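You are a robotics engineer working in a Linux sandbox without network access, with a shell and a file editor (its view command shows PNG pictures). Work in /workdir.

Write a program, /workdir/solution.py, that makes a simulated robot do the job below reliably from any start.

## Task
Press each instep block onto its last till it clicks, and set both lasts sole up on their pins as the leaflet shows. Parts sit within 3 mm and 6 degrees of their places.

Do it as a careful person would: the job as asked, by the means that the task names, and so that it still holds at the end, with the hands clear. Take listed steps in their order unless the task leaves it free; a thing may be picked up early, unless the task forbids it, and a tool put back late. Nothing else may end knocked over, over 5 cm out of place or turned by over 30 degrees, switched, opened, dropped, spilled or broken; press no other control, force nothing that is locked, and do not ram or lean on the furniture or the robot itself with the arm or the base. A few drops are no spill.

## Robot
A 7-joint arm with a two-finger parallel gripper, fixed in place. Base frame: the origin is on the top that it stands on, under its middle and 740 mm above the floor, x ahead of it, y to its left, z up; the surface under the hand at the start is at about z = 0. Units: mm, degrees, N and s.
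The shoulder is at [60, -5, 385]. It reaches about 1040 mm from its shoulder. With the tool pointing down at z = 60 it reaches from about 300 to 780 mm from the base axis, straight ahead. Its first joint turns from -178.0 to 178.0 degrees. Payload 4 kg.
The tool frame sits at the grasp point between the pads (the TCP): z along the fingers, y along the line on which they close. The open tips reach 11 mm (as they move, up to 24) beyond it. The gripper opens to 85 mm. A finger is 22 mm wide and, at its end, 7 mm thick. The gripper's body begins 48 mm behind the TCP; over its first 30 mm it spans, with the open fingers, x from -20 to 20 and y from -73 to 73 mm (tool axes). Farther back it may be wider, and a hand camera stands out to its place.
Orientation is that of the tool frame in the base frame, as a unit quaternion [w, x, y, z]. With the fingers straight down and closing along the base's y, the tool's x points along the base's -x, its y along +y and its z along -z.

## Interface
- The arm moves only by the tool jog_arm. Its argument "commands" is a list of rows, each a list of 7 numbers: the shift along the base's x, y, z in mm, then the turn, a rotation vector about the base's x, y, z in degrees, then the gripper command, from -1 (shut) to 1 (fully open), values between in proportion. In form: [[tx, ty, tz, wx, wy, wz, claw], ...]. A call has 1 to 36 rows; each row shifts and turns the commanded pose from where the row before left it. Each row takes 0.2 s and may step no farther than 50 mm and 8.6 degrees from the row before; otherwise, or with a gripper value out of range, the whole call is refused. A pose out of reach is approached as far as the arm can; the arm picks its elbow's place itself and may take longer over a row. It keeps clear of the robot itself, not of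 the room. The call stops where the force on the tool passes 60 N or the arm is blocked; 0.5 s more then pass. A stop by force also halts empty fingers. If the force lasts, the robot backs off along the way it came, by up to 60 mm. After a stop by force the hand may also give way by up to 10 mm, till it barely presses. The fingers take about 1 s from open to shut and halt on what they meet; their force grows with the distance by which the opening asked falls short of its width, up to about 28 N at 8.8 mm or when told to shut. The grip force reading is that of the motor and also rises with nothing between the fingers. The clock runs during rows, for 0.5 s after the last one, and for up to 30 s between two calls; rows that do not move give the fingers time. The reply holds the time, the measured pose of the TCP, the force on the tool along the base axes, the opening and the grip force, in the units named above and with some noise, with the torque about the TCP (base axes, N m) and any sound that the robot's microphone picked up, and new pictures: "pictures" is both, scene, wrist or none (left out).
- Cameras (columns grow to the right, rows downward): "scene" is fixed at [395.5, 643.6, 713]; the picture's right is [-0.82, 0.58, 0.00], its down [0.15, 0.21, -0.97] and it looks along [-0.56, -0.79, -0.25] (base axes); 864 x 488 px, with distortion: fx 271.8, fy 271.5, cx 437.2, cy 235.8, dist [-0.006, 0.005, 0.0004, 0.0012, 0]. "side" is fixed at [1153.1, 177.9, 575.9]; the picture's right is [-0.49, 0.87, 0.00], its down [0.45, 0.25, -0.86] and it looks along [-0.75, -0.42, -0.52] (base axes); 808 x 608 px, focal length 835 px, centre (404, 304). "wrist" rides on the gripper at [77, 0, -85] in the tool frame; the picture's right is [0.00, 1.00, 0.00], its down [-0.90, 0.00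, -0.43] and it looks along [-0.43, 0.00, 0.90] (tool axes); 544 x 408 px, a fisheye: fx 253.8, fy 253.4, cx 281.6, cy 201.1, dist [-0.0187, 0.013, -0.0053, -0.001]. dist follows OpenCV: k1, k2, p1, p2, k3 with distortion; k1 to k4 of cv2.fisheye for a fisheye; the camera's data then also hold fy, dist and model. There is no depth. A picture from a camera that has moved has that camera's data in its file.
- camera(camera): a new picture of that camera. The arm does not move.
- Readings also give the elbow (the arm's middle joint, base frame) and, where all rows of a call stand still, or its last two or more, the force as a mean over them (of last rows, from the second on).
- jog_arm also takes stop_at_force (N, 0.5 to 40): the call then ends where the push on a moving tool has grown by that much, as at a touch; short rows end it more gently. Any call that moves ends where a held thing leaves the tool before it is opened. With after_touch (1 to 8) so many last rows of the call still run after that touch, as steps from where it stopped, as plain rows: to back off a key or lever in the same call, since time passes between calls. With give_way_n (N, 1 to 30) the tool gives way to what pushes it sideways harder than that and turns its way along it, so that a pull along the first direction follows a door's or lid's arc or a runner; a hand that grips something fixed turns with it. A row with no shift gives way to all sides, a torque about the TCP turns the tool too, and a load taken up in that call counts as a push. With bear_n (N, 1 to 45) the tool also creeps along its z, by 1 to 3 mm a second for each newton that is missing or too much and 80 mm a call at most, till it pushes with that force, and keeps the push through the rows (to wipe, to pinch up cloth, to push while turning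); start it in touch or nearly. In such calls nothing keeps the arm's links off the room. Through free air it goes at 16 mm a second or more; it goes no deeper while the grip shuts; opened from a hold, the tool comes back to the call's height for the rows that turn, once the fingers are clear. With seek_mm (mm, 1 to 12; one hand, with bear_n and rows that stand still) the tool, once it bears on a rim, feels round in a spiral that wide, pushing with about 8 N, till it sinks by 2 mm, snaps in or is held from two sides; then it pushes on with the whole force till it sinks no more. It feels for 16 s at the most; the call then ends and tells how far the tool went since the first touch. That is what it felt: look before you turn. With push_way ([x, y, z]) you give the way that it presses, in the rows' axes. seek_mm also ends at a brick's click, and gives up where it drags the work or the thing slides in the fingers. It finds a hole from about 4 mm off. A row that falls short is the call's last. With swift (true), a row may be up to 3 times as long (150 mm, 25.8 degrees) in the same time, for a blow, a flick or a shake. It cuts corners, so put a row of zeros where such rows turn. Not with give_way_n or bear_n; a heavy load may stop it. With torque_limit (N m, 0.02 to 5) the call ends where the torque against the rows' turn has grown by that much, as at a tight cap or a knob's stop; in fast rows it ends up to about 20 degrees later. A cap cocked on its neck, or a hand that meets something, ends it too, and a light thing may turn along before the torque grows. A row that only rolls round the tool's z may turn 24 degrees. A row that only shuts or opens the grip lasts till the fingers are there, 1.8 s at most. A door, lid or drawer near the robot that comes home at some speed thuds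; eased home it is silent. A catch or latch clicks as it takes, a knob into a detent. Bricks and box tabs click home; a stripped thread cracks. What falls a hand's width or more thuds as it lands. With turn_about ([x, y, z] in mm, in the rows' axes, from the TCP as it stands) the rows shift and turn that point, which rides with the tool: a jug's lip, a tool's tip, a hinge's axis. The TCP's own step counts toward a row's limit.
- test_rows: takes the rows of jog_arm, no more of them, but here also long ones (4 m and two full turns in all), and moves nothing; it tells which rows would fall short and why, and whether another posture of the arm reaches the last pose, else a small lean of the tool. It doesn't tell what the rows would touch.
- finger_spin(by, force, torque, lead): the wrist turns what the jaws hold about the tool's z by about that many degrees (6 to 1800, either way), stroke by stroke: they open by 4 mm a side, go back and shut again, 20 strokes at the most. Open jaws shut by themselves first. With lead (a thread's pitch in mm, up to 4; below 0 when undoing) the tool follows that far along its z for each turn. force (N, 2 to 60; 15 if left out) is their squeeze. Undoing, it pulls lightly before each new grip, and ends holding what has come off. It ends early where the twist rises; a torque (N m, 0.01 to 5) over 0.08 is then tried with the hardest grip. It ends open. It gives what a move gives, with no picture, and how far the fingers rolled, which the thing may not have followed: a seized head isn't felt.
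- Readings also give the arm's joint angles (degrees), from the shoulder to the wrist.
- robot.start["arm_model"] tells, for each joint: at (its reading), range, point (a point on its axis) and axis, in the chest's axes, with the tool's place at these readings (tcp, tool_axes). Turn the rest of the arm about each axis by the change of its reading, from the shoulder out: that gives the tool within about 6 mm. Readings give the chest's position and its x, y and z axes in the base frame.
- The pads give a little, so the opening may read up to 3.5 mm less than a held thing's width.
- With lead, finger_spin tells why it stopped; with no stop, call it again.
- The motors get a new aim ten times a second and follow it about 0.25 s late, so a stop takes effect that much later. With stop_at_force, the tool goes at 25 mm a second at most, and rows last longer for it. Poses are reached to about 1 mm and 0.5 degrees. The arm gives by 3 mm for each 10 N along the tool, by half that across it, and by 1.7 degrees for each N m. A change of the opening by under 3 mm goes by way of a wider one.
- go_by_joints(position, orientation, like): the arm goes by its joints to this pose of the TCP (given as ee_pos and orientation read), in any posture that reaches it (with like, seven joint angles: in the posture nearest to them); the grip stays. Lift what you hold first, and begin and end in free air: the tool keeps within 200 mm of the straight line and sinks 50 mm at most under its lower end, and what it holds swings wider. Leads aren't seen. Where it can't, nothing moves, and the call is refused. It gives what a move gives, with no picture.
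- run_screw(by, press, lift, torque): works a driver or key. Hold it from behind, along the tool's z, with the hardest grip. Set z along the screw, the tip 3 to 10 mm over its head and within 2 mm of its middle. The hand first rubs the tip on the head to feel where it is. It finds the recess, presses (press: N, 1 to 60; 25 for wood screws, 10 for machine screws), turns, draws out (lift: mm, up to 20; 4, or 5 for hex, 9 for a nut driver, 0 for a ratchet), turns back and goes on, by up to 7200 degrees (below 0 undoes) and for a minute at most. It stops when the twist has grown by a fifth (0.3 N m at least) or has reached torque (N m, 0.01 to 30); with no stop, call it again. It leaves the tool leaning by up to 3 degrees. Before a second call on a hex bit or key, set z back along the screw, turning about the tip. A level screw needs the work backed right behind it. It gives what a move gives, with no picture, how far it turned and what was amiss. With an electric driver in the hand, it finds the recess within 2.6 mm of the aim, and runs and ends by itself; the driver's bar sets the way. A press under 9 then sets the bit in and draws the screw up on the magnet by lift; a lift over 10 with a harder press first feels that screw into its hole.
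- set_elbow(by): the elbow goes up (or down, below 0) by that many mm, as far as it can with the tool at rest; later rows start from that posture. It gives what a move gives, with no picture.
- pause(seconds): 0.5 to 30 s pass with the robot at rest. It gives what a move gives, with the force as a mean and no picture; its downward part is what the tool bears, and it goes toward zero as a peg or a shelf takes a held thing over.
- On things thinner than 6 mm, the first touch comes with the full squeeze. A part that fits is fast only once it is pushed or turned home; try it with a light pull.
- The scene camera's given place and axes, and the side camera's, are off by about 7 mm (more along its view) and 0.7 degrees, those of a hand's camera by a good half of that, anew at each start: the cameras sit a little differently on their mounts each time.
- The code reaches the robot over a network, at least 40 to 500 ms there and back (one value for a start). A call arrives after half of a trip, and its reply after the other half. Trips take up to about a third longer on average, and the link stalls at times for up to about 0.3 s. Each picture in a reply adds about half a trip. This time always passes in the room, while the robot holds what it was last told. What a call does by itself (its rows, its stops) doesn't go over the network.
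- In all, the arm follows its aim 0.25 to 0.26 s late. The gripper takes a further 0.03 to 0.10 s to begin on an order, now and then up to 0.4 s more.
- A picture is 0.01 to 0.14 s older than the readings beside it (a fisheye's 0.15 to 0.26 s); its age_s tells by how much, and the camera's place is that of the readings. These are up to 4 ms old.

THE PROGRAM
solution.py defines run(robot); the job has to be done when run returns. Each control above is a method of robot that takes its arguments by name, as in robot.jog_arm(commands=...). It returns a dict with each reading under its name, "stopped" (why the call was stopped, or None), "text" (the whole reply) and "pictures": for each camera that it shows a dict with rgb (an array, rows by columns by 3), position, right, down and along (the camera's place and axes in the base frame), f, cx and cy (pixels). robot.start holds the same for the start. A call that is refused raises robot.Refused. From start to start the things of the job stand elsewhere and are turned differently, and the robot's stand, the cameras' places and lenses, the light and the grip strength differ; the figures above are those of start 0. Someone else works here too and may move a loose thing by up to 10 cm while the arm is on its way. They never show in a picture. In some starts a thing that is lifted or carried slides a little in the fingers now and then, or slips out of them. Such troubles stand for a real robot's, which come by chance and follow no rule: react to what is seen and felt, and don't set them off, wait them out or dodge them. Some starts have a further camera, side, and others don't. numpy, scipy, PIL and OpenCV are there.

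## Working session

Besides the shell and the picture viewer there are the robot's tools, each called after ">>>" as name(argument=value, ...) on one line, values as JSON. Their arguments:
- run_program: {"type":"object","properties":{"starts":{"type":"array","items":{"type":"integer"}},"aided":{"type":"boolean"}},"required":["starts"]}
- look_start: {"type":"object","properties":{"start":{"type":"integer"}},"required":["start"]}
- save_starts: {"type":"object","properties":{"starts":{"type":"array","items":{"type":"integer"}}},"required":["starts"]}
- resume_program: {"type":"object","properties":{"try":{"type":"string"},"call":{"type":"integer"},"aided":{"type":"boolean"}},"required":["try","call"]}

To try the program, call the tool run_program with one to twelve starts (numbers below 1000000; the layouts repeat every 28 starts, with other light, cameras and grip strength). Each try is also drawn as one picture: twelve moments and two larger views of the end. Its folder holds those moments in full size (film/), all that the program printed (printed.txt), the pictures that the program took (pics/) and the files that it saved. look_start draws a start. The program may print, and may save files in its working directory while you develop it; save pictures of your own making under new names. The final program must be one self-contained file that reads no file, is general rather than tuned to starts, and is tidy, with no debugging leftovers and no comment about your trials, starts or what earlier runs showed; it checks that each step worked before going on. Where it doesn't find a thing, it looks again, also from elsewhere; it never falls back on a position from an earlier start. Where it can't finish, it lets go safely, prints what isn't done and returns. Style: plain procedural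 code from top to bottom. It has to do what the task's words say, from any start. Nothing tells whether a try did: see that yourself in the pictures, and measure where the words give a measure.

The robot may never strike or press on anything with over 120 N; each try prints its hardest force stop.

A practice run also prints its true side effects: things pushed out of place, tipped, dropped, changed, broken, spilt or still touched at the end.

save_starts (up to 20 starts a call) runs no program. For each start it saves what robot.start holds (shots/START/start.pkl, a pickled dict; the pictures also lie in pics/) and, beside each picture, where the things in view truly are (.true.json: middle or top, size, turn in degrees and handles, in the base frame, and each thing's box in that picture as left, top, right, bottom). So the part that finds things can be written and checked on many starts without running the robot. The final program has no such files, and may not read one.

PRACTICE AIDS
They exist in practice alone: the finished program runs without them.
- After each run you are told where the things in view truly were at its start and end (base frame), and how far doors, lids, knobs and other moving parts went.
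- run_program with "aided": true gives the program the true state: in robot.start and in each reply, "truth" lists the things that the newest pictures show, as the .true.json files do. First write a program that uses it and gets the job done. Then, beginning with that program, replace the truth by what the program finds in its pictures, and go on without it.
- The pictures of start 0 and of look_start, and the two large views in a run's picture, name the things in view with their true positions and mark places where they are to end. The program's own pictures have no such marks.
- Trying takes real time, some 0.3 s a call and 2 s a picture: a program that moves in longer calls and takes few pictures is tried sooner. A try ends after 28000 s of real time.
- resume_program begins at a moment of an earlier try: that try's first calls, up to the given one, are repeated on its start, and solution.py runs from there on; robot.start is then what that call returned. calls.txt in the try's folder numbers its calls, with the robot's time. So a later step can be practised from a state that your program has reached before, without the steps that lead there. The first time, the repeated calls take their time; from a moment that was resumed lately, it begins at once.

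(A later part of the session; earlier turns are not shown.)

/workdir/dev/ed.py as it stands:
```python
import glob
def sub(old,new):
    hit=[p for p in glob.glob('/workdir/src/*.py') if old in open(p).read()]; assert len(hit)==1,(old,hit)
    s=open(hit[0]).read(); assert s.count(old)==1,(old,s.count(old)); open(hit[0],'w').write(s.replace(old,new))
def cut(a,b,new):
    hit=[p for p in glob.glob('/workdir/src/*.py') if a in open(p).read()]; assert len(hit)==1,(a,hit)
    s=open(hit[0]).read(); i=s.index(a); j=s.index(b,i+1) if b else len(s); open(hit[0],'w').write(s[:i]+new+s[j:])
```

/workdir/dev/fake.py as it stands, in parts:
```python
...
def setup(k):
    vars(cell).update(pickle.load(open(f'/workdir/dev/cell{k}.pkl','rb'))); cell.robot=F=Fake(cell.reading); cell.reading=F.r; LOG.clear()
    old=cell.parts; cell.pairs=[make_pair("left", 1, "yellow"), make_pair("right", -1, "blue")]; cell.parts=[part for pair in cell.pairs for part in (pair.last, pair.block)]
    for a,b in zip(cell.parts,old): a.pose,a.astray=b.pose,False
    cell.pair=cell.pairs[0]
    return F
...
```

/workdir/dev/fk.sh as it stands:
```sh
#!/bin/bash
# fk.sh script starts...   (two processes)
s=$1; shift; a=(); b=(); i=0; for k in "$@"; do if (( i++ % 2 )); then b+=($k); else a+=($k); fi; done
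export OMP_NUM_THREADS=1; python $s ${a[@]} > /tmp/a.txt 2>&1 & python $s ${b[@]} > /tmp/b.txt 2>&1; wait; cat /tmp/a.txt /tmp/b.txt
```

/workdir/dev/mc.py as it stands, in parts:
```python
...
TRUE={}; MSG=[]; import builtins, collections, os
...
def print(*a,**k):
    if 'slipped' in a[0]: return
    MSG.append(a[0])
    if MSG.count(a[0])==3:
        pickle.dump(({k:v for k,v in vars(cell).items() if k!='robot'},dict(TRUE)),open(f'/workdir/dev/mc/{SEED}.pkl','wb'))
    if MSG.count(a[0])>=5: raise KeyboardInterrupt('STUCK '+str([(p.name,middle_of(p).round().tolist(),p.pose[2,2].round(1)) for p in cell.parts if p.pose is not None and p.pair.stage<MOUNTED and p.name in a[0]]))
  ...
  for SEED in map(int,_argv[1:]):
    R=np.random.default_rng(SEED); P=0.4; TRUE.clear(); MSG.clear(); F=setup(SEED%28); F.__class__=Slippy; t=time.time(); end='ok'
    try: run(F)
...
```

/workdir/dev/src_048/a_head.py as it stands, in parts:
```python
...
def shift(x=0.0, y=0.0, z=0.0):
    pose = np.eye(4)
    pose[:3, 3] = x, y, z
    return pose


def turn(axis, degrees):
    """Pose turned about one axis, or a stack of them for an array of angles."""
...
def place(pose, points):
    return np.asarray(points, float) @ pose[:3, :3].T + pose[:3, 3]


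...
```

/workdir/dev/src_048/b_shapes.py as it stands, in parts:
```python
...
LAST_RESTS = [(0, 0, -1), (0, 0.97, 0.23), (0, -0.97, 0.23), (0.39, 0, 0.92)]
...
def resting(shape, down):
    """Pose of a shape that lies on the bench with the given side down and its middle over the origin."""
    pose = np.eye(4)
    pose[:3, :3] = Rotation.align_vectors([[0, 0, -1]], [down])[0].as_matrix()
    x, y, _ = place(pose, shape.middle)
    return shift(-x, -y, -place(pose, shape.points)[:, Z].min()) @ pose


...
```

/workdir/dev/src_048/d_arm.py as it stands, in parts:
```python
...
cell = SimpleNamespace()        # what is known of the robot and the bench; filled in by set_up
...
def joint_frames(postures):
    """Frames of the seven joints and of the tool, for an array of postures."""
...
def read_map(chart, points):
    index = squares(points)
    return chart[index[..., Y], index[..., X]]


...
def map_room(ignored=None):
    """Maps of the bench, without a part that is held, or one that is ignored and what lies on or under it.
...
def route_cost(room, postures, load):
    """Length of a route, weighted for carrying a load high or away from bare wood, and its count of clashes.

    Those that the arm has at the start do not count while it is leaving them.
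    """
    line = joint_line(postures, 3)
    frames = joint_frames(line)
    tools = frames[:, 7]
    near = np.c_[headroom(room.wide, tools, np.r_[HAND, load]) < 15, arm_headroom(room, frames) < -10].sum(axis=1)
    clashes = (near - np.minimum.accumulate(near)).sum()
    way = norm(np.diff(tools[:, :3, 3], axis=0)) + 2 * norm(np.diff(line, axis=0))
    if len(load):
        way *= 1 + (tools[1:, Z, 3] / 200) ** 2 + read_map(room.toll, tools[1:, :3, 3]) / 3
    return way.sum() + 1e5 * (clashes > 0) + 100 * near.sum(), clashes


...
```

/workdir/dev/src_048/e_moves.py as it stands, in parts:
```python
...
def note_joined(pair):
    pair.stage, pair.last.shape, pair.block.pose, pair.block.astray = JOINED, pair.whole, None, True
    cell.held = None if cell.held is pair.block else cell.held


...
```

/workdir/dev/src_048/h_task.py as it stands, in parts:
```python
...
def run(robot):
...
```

>>> run_program(starts=[7070,7071,7098,7099,7048,7049,7050,7051,7053,7055,7067,7073])

```text
start 7070: the program ran to its end; ended at 499 s after 204 calls; force stops 0; side effects: none; picture: runs/048_start7070/film.png
truly, at the start (base frame, mm): left last middle [275.0, 663.0, 34.0], turned -92.0 degrees; right last middle [333.0, 370.0, 34.0], turned -34.0 degrees; yellow instep block middle [41.0, 310.0, 16.0], turned -82.0 degrees; blue instep block middle [549.0, 607.0, 16.0], turned -2.0 degrees
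truly, at the end (base frame, mm): left last middle [338.0, 462.0, 87.0], turned 46.0 degrees; right last middle [254.0, 378.0, 87.0], turned 46.0 degrees; yellow instep block middle [341.0, 457.0, 68.0], turned 45.0 degrees; blue instep block middle [259.0, 374.0, 68.0], turned 46.0 degrees; last leaflet middle [489.0, 252.0, 133.0], turned -133.0 degrees

start 7071: the program ran to its end; ended at 604 s after 213 calls; force stops 0; side effects: none; picture: runs/048_start7071/film.png
truly, at the start (base frame, mm): left last middle [329.0, 593.0, 34.0], turned 75.0 degrees; right last middle [357.0, 267.0, 34.0], turned 154.0 degrees; yellow instep block middle [387.0, 110.0, 16.0], turned -51.0 degrees; blue instep block middle [285.0, 722.0, 16.0], turned -107.0 degrees
truly, at the end (base frame, mm): left last middle [313.0, 465.0, 87.0], turned 90.0 degrees; right last middle [313.0, 346.0, 87.0], turned 90.0 degrees; yellow instep block middle [318.0, 464.0, 68.0], turned 90.0 degrees; blue instep block middle [318.0, 347.0, 68.0], turned 90.0 degrees; last leaflet middle [581.0, 421.0, 133.0], turned -89.0 degrees
join: the blue block slipped out of the fingers

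start 7098: the program ran to its end; ended at 696 s after 296 calls; force stops 0; side effects: none; picture: runs/048_start7098/film.png
truly, at the start (base frame, mm): left last middle [275.0, 663.0, 34.0], turned -92.0 degrees; right last middle [333.0, 370.0, 34.0], turned -34.0 degrees; yellow instep block middle [41.0, 310.0, 16.0], turned -82.0 degrees; blue instep block middle [549.0, 607.0, 16.0], turned -2.0 degrees; last leaflet middle [489.0, 252.0, 133.0], turned -133.0 degrees
truly, at the end (base frame, mm): left last middle [337.0, 461.0, 87.0], turned 45.0 degrees; right last middle [254.0, 378.0, 87.0], turned 46.0 degrees; yellow instep block middle [341.0, 456.0, 68.0], turned 45.0 degrees; blue instep block middle [259.0, 375.0, 68.0], turned 46.0 degrees; last leaflet middle [489.0, 252.0, 133.0], turned -133.0 degrees
join: the fingers missed the left last
mount: no room to turn the right last over
mount: no room to turn the right last over

start 7099: the program ran to its end; ended at 513 s after 203 calls; force stops 0; side effects: none; picture: runs/048_start7099/film.png
truly, at the start (base frame, mm): left last middle [329.0, 593.0, 34.0], turned 75.0 degrees; right last middle [357.0, 267.0, 34.0], turned 154.0 degrees; yellow instep block middle [387.0, 110.0, 16.0], turned -51.0 degrees; blue instep block middle [285.0, 722.0, 16.0], turned -107.0 degrees; last leaflet middle [581.0, 421.0, 133.0], turned -89.0 degrees
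truly, at the end (base frame, mm): left last middle [313.0, 466.0, 87.0], turned 91.0 degrees; right last middle [313.0, 347.0, 87.0], turned 91.0 degrees; yellow instep block middle [318.0, 465.0, 68.0], turned 91.0 degrees; blue instep block middle [318.0, 348.0, 68.0], turned 91.0 degrees; last leaflet middle [581.0, 421.0, 133.0], turned -89.0 degrees

start 7048: the program ran to its end; ended at 613 s after 231 calls; force stops 0; side effects: none; picture: runs/048_start7048/film.png
truly, at the start (base frame, mm): left last middle [260.0, 265.0, 34.0], turned 166.0 degrees; right last middle [639.0, 373.0, 34.0], turned -131.0 degrees; yellow instep block middle [766.0, 188.0, 16.0], turned 28.0 degrees; blue instep block middle [87.0, 274.0, 16.0], turned 132.0 degrees; last leaflet middle [495.0, 584.0, 133.0], turned 0.0 degrees
truly, at the end (base frame, mm): left last middle [434.0, 313.0, 87.0], turned -179.0 degrees; right last middle [554.0, 313.0, 87.0], turned -180.0 degrees; yellow instep block middle [435.0, 318.0, 68.0], turned -179.0 degrees; blue instep block middle [553.0, 318.0, 68.0], turned 180.0 degrees; last leaflet middle [495.0, 584.0, 133.0], turned 0.0 degrees

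start 7049: the program ran to its end; ended at 1123 s after 452 calls; force stops 0; side effects: none; picture: runs/048_start7049/film.png
truly, at the start (base frame, mm): left last middle [701.0, 279.0, 34.0], turned 29.0 degrees; right last middle [324.0, 18.0, 34.0], turned -89.0 degrees; yellow instep block middle [638.0, 66.0, 16.0], turned -79.0 degrees; blue instep block middle [758.0, 454.0, 16.0], turned -96.0 degrees
truly, at the end (base frame, mm): left last middle [620.0, 178.0, 87.0], turned 45.0 degrees; right last middle [536.0, 94.0, 87.0], turned 45.0 degrees; yellow instep block middle [623.0, 173.0, 68.0], turned 45.0 degrees; blue instep block middle [541.0, 91.0, 68.0], turned 45.0 degrees; last leaflet middle [754.0, -63.0, 133.0], turned -134.0 degrees
join: the yellow block slipped out of the fingers
join: the hand was stopped: stopped in row 4: the force on the tool changed by as much as was asked; the commanded pose now lies on the row's line, as far along as the tool got
mount: the left last slipped out of the fingers
mount: the yellow block popped off its last
find_strays: the yellow block was not found
join: the left last slipped out of the fingers
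join: the hand was stopped: stopped in row 8: the force on the tool changed by as much as was asked; the commanded pose now lies on the row's line, as far along as the tool got
check: the left last sat 2 degrees askew and has been turned

start 7050: the program ran to its end; ended at 575 s after 210 calls; force stops 0; side effects: none; picture: runs/048_start7050/film.png
truly, at the start (base frame, mm): left last middle [541.0, 104.0, 34.0], turned 12.0 degrees; right last middle [251.0, -250.0, 34.0], turned -94.0 degrees; yellow instep block middle [73.0, -354.0, 16.0], turned -138.0 degrees; blue instep block middle [665.0, 209.0, 16.0], turned -95.0 degrees; last leaflet middle [555.0, -268.0, 133.0], turned -135.0 degrees
truly, at the end (base frame, mm): left last middle [408.0, -34.0, 87.0], turned 45.0 degrees; right last middle [324.0, -118.0, 87.0], turned 46.0 degrees; yellow instep block middle [412.0, -38.0, 68.0], turned 45.0 degrees; blue instep block middle [329.0, -121.0, 68.0], turned 46.0 degrees; last leaflet middle [555.0, -268.0, 133.0], turned -135.0 degrees
mount: the right last cannot be made out in the fingers
mount: the right last cannot be made out in the fingers

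start 7051: the program ran to its end; ended at 533 s after 219 calls; force stops 0; side effects: none; picture: runs/048_start7051/film.png
truly, at the start (base frame, mm): left last middle [255.0, 560.0, 34.0], turned 66.0 degrees; right last middle [378.0, 127.0, 34.0], turned 142.0 degrees; yellow instep block middle [298.0, -68.0, 16.0], turned 179.0 degrees; blue instep block middle [137.0, 681.0, 16.0], turned 178.0 degrees; last leaflet middle [578.0, 361.0, 133.0], turned -90.0 degrees
truly, at the end (base frame, mm): left last middle [313.0, 363.0, 87.0], turned 89.0 degrees; right last middle [313.0, 247.0, 87.0], turned 91.0 degrees; yellow instep block middle [318.0, 362.0, 68.0], turned 90.0 degrees; blue instep block middle [318.0, 248.0, 68.0], turned 91.0 degrees; last leaflet middle [578.0, 361.0, 133.0], turned -90.0 degrees

start 7053: the program ran to its end; ended at 642 s after 252 calls; force stops 0; side effects: none; picture: runs/048_start7053/film.png
truly, at the start (base frame, mm): left last middle [529.0, -18.0, 34.0], turned -131.0 degrees; right last middle [196.0, -235.0, 34.0], turned -130.0 degrees; yellow instep block middle [28.0, -251.0, 16.0], turned 169.0 degrees; blue instep block middle [800.0, -187.0, 16.0], turned -56.0 degrees
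truly, at the end (base frame, mm): left last middle [466.0, -213.0, 87.0], turned 1.0 degrees; right last middle [346.0, -213.0, 87.0], turned 0.0 degrees; yellow instep block middle [465.0, -218.0, 68.0], turned 0.0 degrees; blue instep block middle [347.0, -218.0, 68.0], turned 0.0 degrees; last leaflet middle [365.0, -458.0, 133.0], turned -178.0 degrees
check: the right last sat 2 degrees askew and has been turned

start 7055: the program ran to its end; ended at 460 s after 188 calls; force stops 0; side effects: none; picture: runs/048_start7055/film.png
truly, at the start (base frame, mm): left last middle [295.0, 460.0, 34.0], turned -123.0 degrees; right last middle [359.0, 46.0, 34.0], turned -32.0 degrees; yellow instep block middle [236.0, -164.0, 16.0], turned 165.0 degrees; blue instep block middle [343.0, 643.0, 16.0], turned -151.0 degrees
truly, at the end (base frame, mm): left last middle [313.0, 366.0, 87.0], turned 91.0 degrees; right last middle [313.0, 246.0, 87.0], turned 90.0 degrees; yellow instep block middle [318.0, 365.0, 68.0], turned 91.0 degrees; blue instep block middle [318.0, 248.0, 68.0], turned 91.0 degrees; last leaflet middle [559.0, 341.0, 133.0], turned -91.0 degrees

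start 7067: the program ran to its end; ended at 475 s after 204 calls; force stops 0; side effects: none; picture: runs/048_start7067/film.png
truly, at the start (base frame, mm): left last middle [307.0, 505.0, 34.0], turned -148.0 degrees; right last middle [372.0, 248.0, 34.0], turned 18.0 degrees; yellow instep block middle [386.0, -65.0, 16.0], turned -143.0 degrees; blue instep block middle [271.0, 737.0, 16.0], turned 96.0 degrees
truly, at the end (base frame, mm): left last middle [313.0, 365.0, 87.0], turned 90.0 degrees; right last middle [313.0, 246.0, 87.0], turned 90.0 degrees; yellow instep block middle [318.0, 363.0, 68.0], turned 89.0 degrees; blue instep block middle [318.0, 247.0, 68.0], turned 90.0 degrees; last leaflet middle [565.0, 376.0, 133.0], turned -95.0 degrees

start 7073: the program ran to its end; ended at 908 s after 377 calls; force stops 0; side effects: none; picture: runs/048_start7073/film.png
truly, at the start (base frame, mm): left last middle [256.0, 497.0, 34.0], turned 100.0 degrees; right last middle [392.0, 149.0, 34.0], turned -164.0 degrees; yellow instep block middle [461.0, -100.0, 16.0], turned 153.0 degrees; blue instep block middle [366.0, 617.0, 16.0], turned -10.0 degrees; last leaflet middle [564.0, 398.0, 133.0], turned -90.0 degrees
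truly, at the end (base frame, mm): left last middle [313.0, 365.0, 87.0], turned 90.0 degrees; right last middle [313.0, 246.0, 87.0], turned 90.0 degrees; yellow instep block middle [318.0, 363.0, 68.0], turned 90.0 degrees; blue instep block middle [318.0, 247.0, 68.0], turned 90.0 degrees; last leaflet middle [564.0, 398.0, 133.0], turned -90.0 degrees
join: the yellow block slipped out of the fingers
join: the hand fell short of its place
mount: the blue block popped off its last
mount: the right last slipped out of the fingers
mount: the right last slipped out of the fingers
mount: the right last slipped out of the fingers
```

```bash
cd /workdir; cat > dev/ends.py <<'E'
import sys,glob,cv2,numpy as np
ims=[]
for d in sorted(glob.glob(f'/workdir/runs/{int(sys.argv[1]):03d}_*')):
    f=max(glob.glob(d+'/pics/*_wrist.png'),key=lambda f:int(f.split('/')[-1].split('_')[0])); im=cv2.imread(f)[84:324,130:450]
    im=cv2.resize(im,(400,300),interpolation=cv2.INTER_CUBIC); cv2.putText(im,d[-4:],(4,20),0,.7,(0,255,255),2); ims.append(im)
ims+=[ims[0]*0]*(-len(ims)%4)
cv2.imwrite('/workdir/v/ends.png',np.vstack([np.hstack(ims[i:i+4]) for i in range(0,len(ims),4)]))
E
python dev/ends.py 48; mkdir -p dev/keep; cp -r runs/048_start7049 runs/048_start7098 runs/048_start7050 runs/048_start7073 dev/keep/
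```

```text
(no output)
```

View /workdir/v/ends.png

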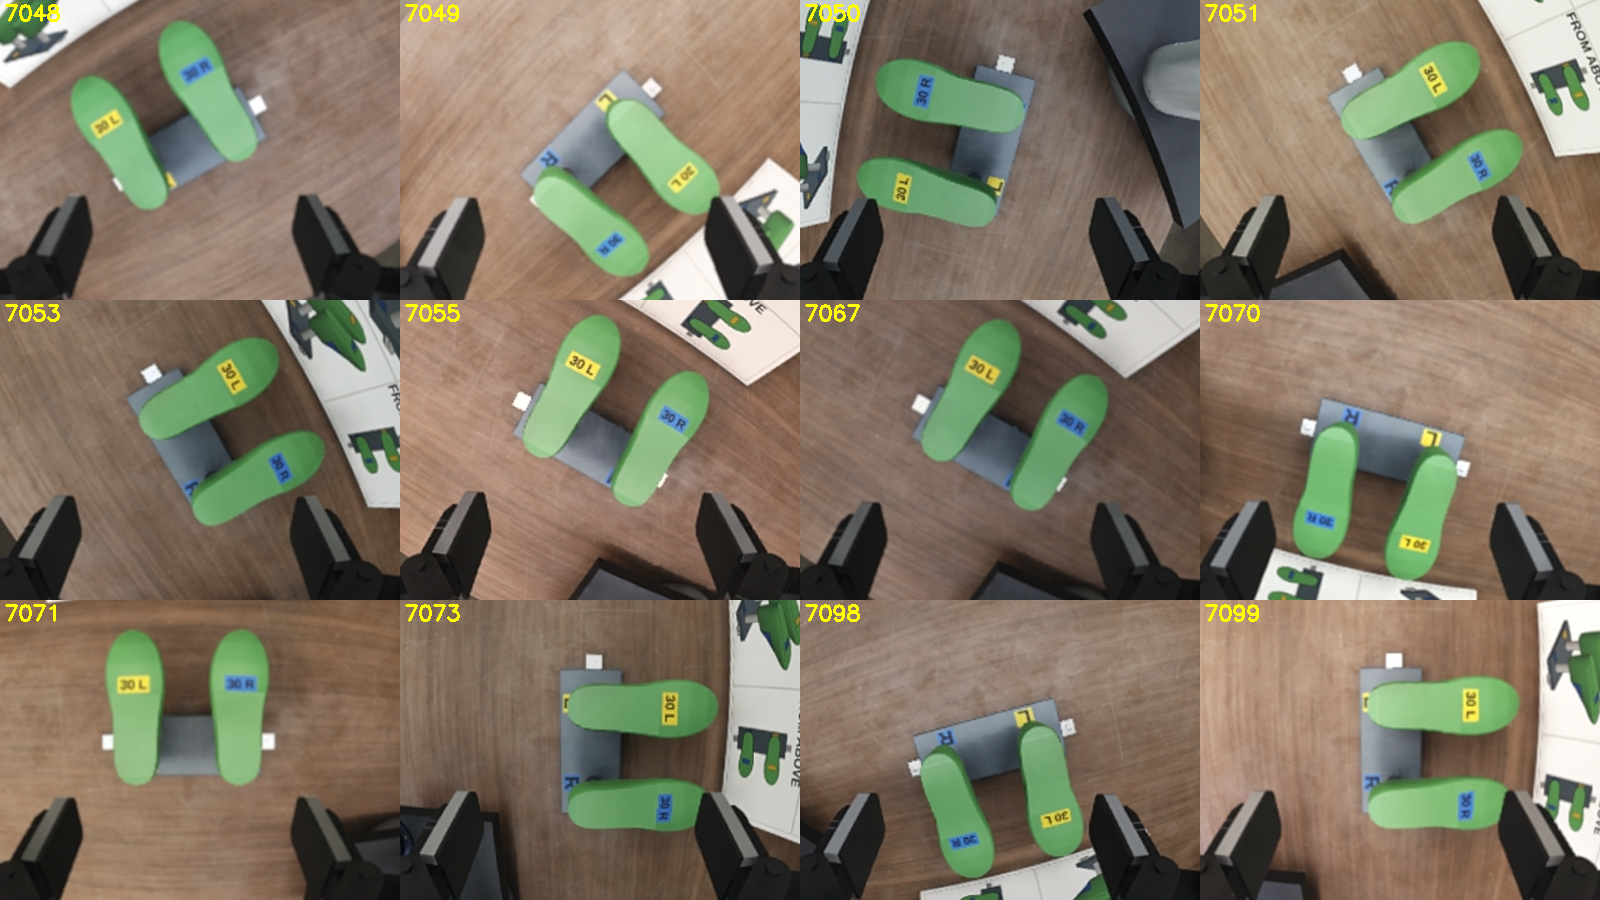

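View /workdir/runs/048_start7098/film.png

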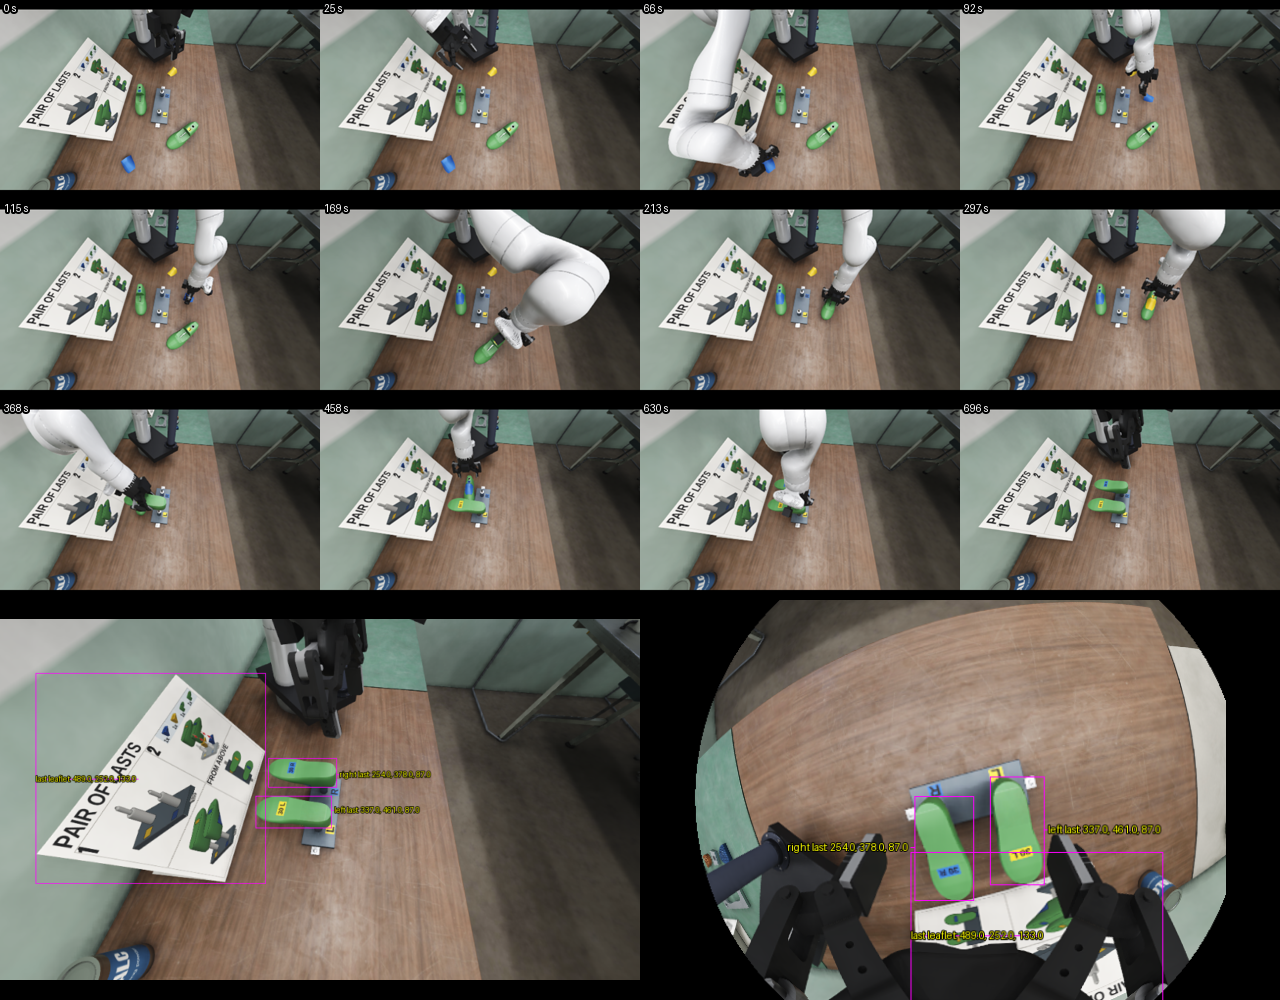

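```bash
cd /workdir; time timeout 575 bash dev/fk.sh dev/mc.py $(for i in $(seq 100 129); do echo $((i*28+14)); done) | cut -c1-330
```

```text
real	9m35.007s
user	0m0.007s
sys	0m0.006s
```

```bash
cd /workdir; pkill -f dev/mc.py; cat /tmp/a.txt /tmp/b.txt | cut -c1-360
```

```text
2814 14 ok slips 14 joints 6 drag 1 unm 0 moves 14 calls 432 {} 61s
2870 14 ok slips 19 joints 4 drag 0 unm 0 moves 12 calls 528 {'mount: no room to turn the right last over': 2} 119s
2926 14 ok slips 7 joints 5 drag 0 unm 0 moves 7 calls 309 {'mount: no room to turn the right last over': 1} 41s
2982 14 ok slips 7 joints 4 drag 0 unm 0 moves 8 calls 345 {} 54s
3038 14 FELL OFF at [-134.  609.] slips 2 joints 2 drag 0 unm 0 moves 3 calls 99 {'mount: no room to turn the right last over': 1} 16s
3094 14 ok slips 41 joints 17 drag 8 unm 0 moves 31 calls 1201 {'mount: no room to turn the left last over': 2} 212s
3150 14 ok slips 18 joints 3 drag 0 unm 0 moves 19 calls 575 {} 69s
2842 14 ok slips 32 joints 23 drag 0 unm 0 moves 28 calls 1015 {'mount: no room to turn the right last over': 2} 188s
2898 14 ok slips 13 joints 9 drag 1 unm 0 moves 6 calls 403 {} 72s
2954 14 ok slips 9 joints 5 drag 1 unm 0 moves 9 calls 343 {} 32s
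3010 14 ok slips 4 joints 3 drag 0 unm 0 moves 5 calls 216 {'mount: no room to turn the left last over': 1} 28s
3066 14 ok slips 41 joints 14 drag 2 unm 0 moves 35 calls 1140 {'mount: no room to turn the right last over': 1} 185s
3122 14 ok slips 14 joints 8 drag 0 unm 0 moves 15 calls 484 {'mount: the pin of the right last cannot be reached': 1} 59s
```

```bash
cd /workdir; cat > dev/k5.py <<'E'
import sys
_b=sys.argv; sys.argv=['k2']; exec(open('/workdir/dev/k1.py').read()); sys.argv=_b
for s in map(int,sys.argv[1:]):
    R=g=np.random.default_rng(s); SEED=s; P=0; TRUE.clear(); MSG.clear(); F=setup(14); F.__class__=Watch; t=time.time(); end='ok'; W=[]
    for pr in cell.pairs: note_joined(pr); pr.last.pose=None
    for pr in cell.pairs:
        room=map_room()
        while True:
            x,y,yaw=int(g.uniform(-60,200)),int(g.uniform(330,650)),int(g.integers(360)); pose=shift(x,y)@turn(Z,yaw)@resting(pr.whole,LAST_RESTS[0])
            if read_map(room.space,place(pose,pr.whole.points)).min()>10: break
        pr.last.pose=pose; W.append((x,y,yaw))
    try: run(F)
    except KeyboardInterrupt as e: end=str(e)
    builtins.print(s,W,end,[p.stage for p in cell.pairs],'joints',LOG.count('JOINTS'),'calls',F.n,dict(collections.Counter(MSG)),'%.0fs'%(time.time()-t),flush=True)
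E
(timeout 560 bash dev/fk.sh dev/k5.py $(seq 0 29)) >/dev/null; pkill -f dev/k5.py; cat /tmp/a.txt /tmp/b.txt | cut -c1-300
```

```text
0 [(81, 629, 262), (152, 330, 141)] ok [4, 4] joints 2 calls 72 {} 12s
2 [(8, 425, 148), (104, 639, 312)] ok [4, 4] joints 4 calls 85 {} 14s
4 [(-38, 524, 351), (145, 644, 154)] ok [4, 4] joints 0 calls 67 {} 10s
6 [(104, 545, 272), (80, 364, 169)] ok [4, 4] joints 2 calls 71 {'mount: no room to turn the right last over': 1} 16s
8 [(25, 645, 63), (145, 608, 114)] ok [4, 4] joints 3 calls 101 {} 14s
10 [(-21, 494, 298), (50, 636, 303)] ok [4, 4] joints 4 calls 82 {} 14s
12 [(5, 632, 23), (-13, 441, 68)] ok [4, 4] joints 2 calls 68 {} 12s
14 [(163, 535, 252), (61, 513, 257)] ok [4, 4] joints 2 calls 86 {'mount: no room to turn the left last over': 1} 16s
16 [(87, 467, 276), (-40, 563, 194)] ok [4, 4] joints 4 calls 75 {} 13s
18 [(43, 559, 312), (171, 633, 326)] ok [4, 4] joints 4 calls 82 {'mount: no room to turn the right last over': 1} 19s
20 [(12, 477, 322), (-40, 346, 108)] ok [4, 4] joints 2 calls 74 {} 14s
22 [(35, 393, 339), (35, 622, 37)] ok [4, 4] joints 4 calls 79 {} 14s
24 [(25, 459, 282), (88, 609, 120)] ok [4, 4] joints 2 calls 90 {'mount: no room to turn the left last over': 1} 15s
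26 [(67, 405, 141), (125, 590, 24)] STUCK [] [1, 2] joints 1 calls 34 {'mount: no room to turn the left last over': 1, 'mount: no free way for the arm': 5} 38s
28 [(161, 613, 299), (-51, 346, 275)] ok [4, 4] joints 2 calls 81 {} 15s
1 [(73, 634, 12), (82, 338, 147)] ok [4, 4] joints 3 calls 77 {} 12s
3 [(-37, 405, 65), (91, 360, 288)] ok [4, 4] joints 1 calls 77 {} 11s
5 [(149, 588, 168), (14, 347, 185)] ok [4, 4] joints 3 calls 94 {} 14s
7 [(102, 617, 208), (-1, 426, 279)] ok [4, 4] joints 2 calls 86 {} 11s
9 [(142, 559, 217), (-53, 469, 330)] ok [4, 4] joints 2 calls 74 {} 11s
11 [(-26, 489, 212), (-52, 377, 216)] ok [4, 4] joints 2 calls 102 {} 14s
13 [(164, 603, 25), (7, 354, 291)] ok [4, 4] joints 3 calls 86 {} 13s
15 [(120, 591, 87), (-48, 512, 123)] ok [4, 4] joints 3 calls 86 {} 12s
17 [(35, 398, 200), (6, 523, 56)] ok [4, 4] joints 2 calls 80 {'mount: no room to turn the left last over': 1} 16s
19 [(49, 626, 136), (-44, 429, 98)] ok [4, 4] joints 3 calls 87 {} 13s
21 [(-36, 531, 255), (189, 546, 40)] ok [4, 4] joints 2 calls 69 {} 12s
23 [(120, 535, 94), (-30, 539, 46)] STUCK [('left last', [120.0, 535.0, 35.0], np.float64(1.0))] [1, 1] joints 0 calls 8 {'mount: no room to turn the left last over': 5, 'mount: no room to turn the right last over': 4} 28s
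25 [(-18, 330, 83), (139, 623, 106)] ok [4, 4] joints 2 calls 84 {} 13s
27 [(24, 627, 43), (145, 333, 325)] ok [4, 4] joints 3 calls 84 {} 13s
29 [(-46, 492, 82), (185, 609, 85)] ok [4, 4] joints 1 calls 84 {} 11s
```

```bash
cd /workdir; cat > dev/k6.py <<'E'
import traceback
s=open('/workdir/dev/k5.py').read()
s=s.replace("for s in map(int","""_fr=find_route
def find_route(room,a,b,load):
    try: return _fr(room,a,b,load)
    except NoWay:
        builtins.print('NOWAY',[f.name for f in traceback.extract_stack()][-6:-1],a.round(),b.round(),joint_frames(a)[[3,5,7],:3,3].round().tolist(),joint_frames(b)[[3,5,7],:3,3].round().tolist(),len(load)); raise
for s in map(int""")
exec(s)
E
python dev/k6.py 26
```

```text
NOWAY ['mount', 'turn_over', 'pick_up', 'reach_for', 'go_to'] [ 38.  34.  -3. 113. 140. -42. 127.] [  89.   55.  -25.   91. -143.  -68.    9.] [[246.0, 147.0, 733.0], [368.0, 263.0, 467.0], [269.0, 362.0, 191.0]] [[68.0, 343.0, 629.0], [-60.0, 508.0, 394.0], [49.0, 419.0, 119.0]] 0
NOWAY ['mount', 'turn_over', 'pick_up', 'reach_for', 'go_to'] [ 38.  34.  -3. 113. 140. -42. 127.] [  89.   55.  -25.   91. -143.  -68.    9.] [[246.0, 147.0, 733.0], [368.0, 263.0, 467.0], [269.0, 362.0, 191.0]] [[68.0, 343.0, 629.0], [-60.0, 508.0, 394.0], [49.0, 419.0, 119.0]] 0
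NOWAY ['mount', 'turn_over', 'pick_up', 'reach_for', 'go_to'] [ 38.  34.  -3. 113. 140. -42. 127.] [  89.   55.  -25.   91. -143.  -68.    9.] [[246.0, 147.0, 733.0], [368.0, 263.0, 467.0], [269.0, 362.0, 191.0]] [[68.0, 343.0, 629.0], [-60.0, 508.0, 394.0], [49.0, 419.0, 119.0]] 0
NOWAY ['mount', 'turn_over', 'pick_up', 'reach_for', 'go_to'] [ 38.  34.  -3. 113. 140. -42. 127.] [  89.   55.  -25.   91. -143.  -68.    9.] [[246.0, 147.0, 733.0], [368.0, 263.0, 467.0], [269.0, 362.0, 191.0]] [[68.0, 343.0, 629.0], [-60.0, 508.0, 394.0], [49.0, 419.0, 119.0]] 0
NOWAY ['mount', 'turn_over', 'pick_up', 'reach_for', 'go_to'] [ 38.  34.  -3. 113. 140. -42. 127.] [  89.   55.  -25.   91. -143.  -68.    9.] [[246.0, 147.0, 733.0], [368.0, 263.0, 467.0], [269.0, 362.0, 191.0]] [[68.0, 343.0, 629.0], [-60.0, 508.0, 394.0], [49.0, 419.0, 119.0]] 0
26 [(67, 405, 141), (125, 590, 24)] STUCK [] [1, 2] joints 1 calls 34 {'mount: no room to turn the left last over': 1, 'mount: no free way for the arm': 5} 40s
```

```bash
cd /workdir; python - <<'E'
exec(open('dev/ed.py').read())
sub('''    Those that the arm has at the start do not count while it is leaving them.
''','''    Those that the arm has at the start do not count while it is leaving them, nor does a margin grazed at the end.
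''')
sub('''    clashes = (near - np.minimum.accumulate(near)).sum()
''','''    leaving, arriving = np.minimum.accumulate(near), np.minimum.accumulate(near[::-1].clip(0, 2))[::-1]
    clashes = (near - np.maximum(leaving, arriving)).sum()
''')
E
python dev/k6.py 26; sed -i 's/P=0.4; TRUE/P=0.25; TRUE/' dev/mc.py; (timeout 540 bash dev/fk.sh dev/mc.py $(seq 5600 5699)) >/dev/null; pkill -f dev/mc.py; cat /tmp/a.txt /tmp/b.txt | cut -c1-300
```

```text
26 [(67, 405, 141), (125, 590, 24)] ok [4, 4] joints 2 calls 74 {'mount: no room to turn the left last over': 1} 15s
5600 0 ok slips 1 joints 0 drag 0 unm 0 moves 1 calls 116 {} 7s
5602 2 ok slips 7 joints 0 drag 0 unm 0 moves 4 calls 324 {} 28s
5604 4 ok slips 11 joints 0 drag 1 unm 0 moves 8 calls 448 {} 34s
5606 6 ok slips 1 joints 0 drag 0 unm 0 moves 3 calls 151 {} 9s
5608 8 ok slips 5 joints 0 drag 1 unm 0 moves 3 calls 199 {} 11s
5610 10 ok slips 5 joints 0 drag 1 unm 0 moves 7 calls 228 {} 15s
5612 12 ok slips 7 joints 0 drag 0 unm 0 moves 6 calls 297 {} 26s
5614 14 ok slips 13 joints 11 drag 0 unm 0 moves 13 calls 472 {'mount: no room to turn the right last over': 1} 71s
5616 16 ok slips 3 joints 0 drag 0 unm 0 moves 5 calls 207 {} 14s
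5618 18 ok slips 1 joints 0 drag 0 unm 0 moves 2 calls 139 {} 8s
5620 20 ok slips 8 joints 0 drag 0 unm 0 moves 10 calls 413 {} 30s
5622 22 ok slips 1 joints 0 drag 0 unm 0 moves 1 calls 112 {} 7s
5624 24 ok slips 1 joints 0 drag 0 unm 0 moves 2 calls 142 {} 10s
5626 26 FELL OFF at [-169. -402.] slips 0 joints 0 drag 0 unm 0 moves 3 calls 89 {} 7s
5628 0 ok slips 5 joints 0 drag 0 unm 0 moves 4 calls 228 {} 16s
5630 2 ok slips 1 joints 0 drag 0 unm 0 moves 2 calls 140 {} 10s
5632 4 ok slips 2 joints 0 drag 0 unm 0 moves 1 calls 123 {} 8s
5634 6 ok slips 5 joints 0 drag 0 unm 0 moves 2 calls 206 {} 15s
5636 8 ok slips 4 joints 1 drag 1 unm 0 moves 6 calls 252 {} 19s
5638 10 ok slips 2 joints 0 drag 0 unm 0 moves 3 calls 144 {} 10s
5640 12 ok slips 11 joints 0 drag 0 unm 0 moves 11 calls 391 {} 27s
5642 14 ok slips 4 joints 2 drag 1 unm 0 moves 6 calls 244 {} 27s
5644 16 ok slips 8 joints 0 drag 0 unm 0 moves 14 calls 379 {} 28s
5646 18 ok slips 2 joints 0 drag 0 unm 0 moves 2 calls 157 {} 9s
5648 20 ok slips 5 joints 0 drag 1 unm 0 moves 9 calls 235 {} 15s
5650 22 ok slips 13 joints 0 drag 0 unm 0 moves 10 calls 418 {} 31s
5652 24 ok slips 15 joints 0 drag 1 unm 0 moves 12 calls 433 {} 31s
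5601 1 ok slips 3 joints 0 drag 0 unm 0 moves 1 calls 138 {} 10s
5603 3 ok slips 9 joints 1 drag 1 unm 0 moves 10 calls 430 {} 34s
5605 5 ok slips 3 joints 0 drag 0 unm 0 moves 3 calls 188 {} 15s
5607 7 ok slips 7 joints 0 drag 0 unm 0 moves 6 calls 255 {} 17s
5609 9 ok slips 6 joints 0 drag 0 unm 0 moves 4 calls 287 {} 25s
5611 11 ok slips 7 joints 0 drag 0 unm 0 moves 5 calls 274 {} 42s
5613 13 ok slips 10 joints 0 drag 0 unm 0 moves 7 calls 324 {} 24s
5615 15 ok slips 4 joints 0 drag 0 unm 0 moves 4 calls 206 {} 18s
5617 17 ok slips 2 joints 0 drag 0 unm 0 moves 1 calls 143 {} 19s
5619 19 ok slips 4 joints 0 drag 0 unm 0 moves 4 calls 203 {} 12s
5621 21 ok slips 4 joints 0 drag 0 unm 0 moves 6 calls 264 {} 19s
5623 23 ok slips 5 joints 0 drag 0 unm 0 moves 4 calls 239 {} 27s
5625 25 ok slips 10 joints 0 drag 0 unm 0 moves 10 calls 398 {} 30s
5627 27 ok slips 11 joints 1 drag 0 unm 0 moves 16 calls 549 {} 60s
5629 1 ok slips 3 joints 0 drag 0 unm 0 moves 4 calls 185 {} 14s
5631 3 ok slips 5 joints 0 drag 0 unm 0 moves 5 calls 239 {} 19s
5633 5 ok slips 1 joints 0 drag 1 unm 0 moves 3 calls 147 {} 11s
5635 7 ok slips 6 joints 1 drag 0 unm 0 moves 8 calls 292 {} 26s
5637 9 ok slips 20 joints 1 drag 2 unm 1 moves 20 calls 659 {} 47s
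5639 11 ok slips 1 joints 0 drag 2 unm 0 moves 3 calls 164 {} 14s
5641 13 ok slips 8 joints 0 drag 0 unm 0 moves 5 calls 272 {} 21s
5643 15 ok slips 5 joints 1 drag 1 unm 0 moves 7 calls 280 {} 31s
```

```bash
cd /workdir; cat > dev/thumbs.py <<'E'
import sys,glob,cv2,numpy as np
d,lo,hi,cols=sys.argv[1],int(sys.argv[2]),int(sys.argv[3]),int(sys.argv[4]); ims=[]; w=1900//cols
num=lambda f:int(f.split('/')[-1].split('_')[0])
for f in sorted(glob.glob(d+'/pics/*_wrist.png'),key=num):
    if lo<=num(f)<=hi:
        im=cv2.resize(cv2.imread(f),(w,w*3//4),interpolation=cv2.INTER_AREA); cv2.putText(im,str(num(f)),(4,16),0,.55,(0,255,255),2); ims.append(im)
ims+=[ims[0]*0]*(-len(ims)%cols); print(len(ims))
cv2.imwrite('/workdir/v/thumbs.png',np.vstack([np.hstack(ims[i:i+cols]) for i in range(0,len(ims),cols)]))
E
python dev/thumbs.py dev/keep/048_start7049 200 450 8
```

```text
40
```

View /workdir/v/thumbs.png

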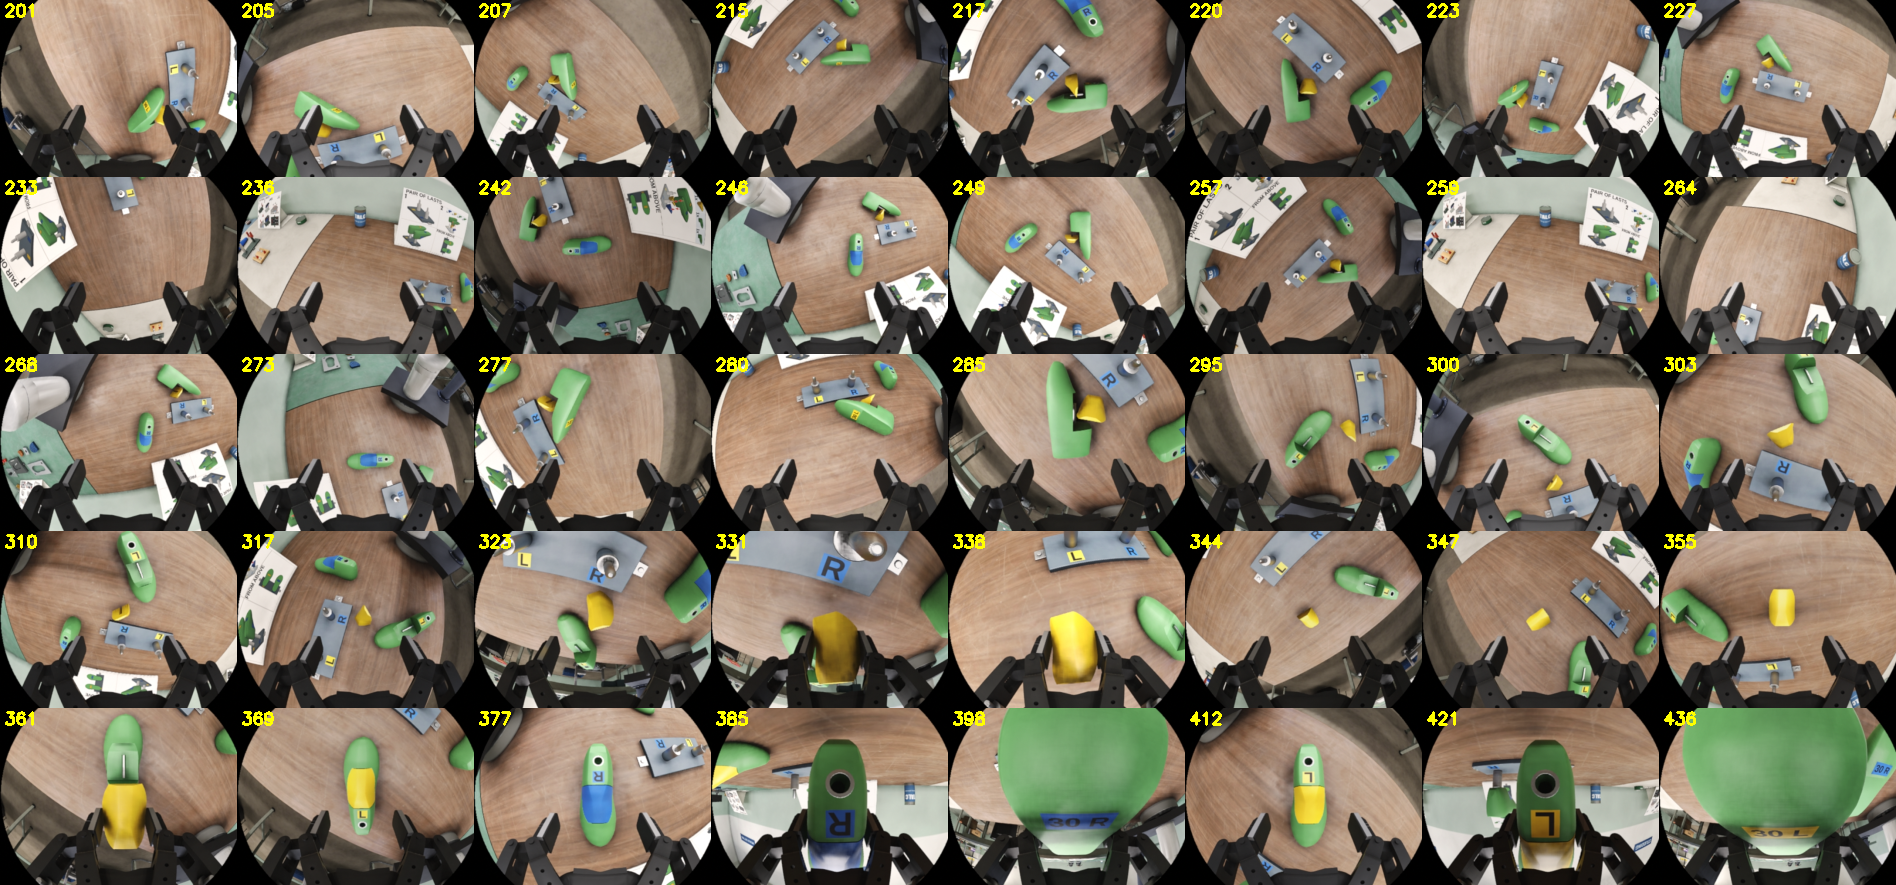

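```bash
cd /workdir; python dev/thumbs.py dev/keep/048_start7050 70 200 5
```

```text
20
```

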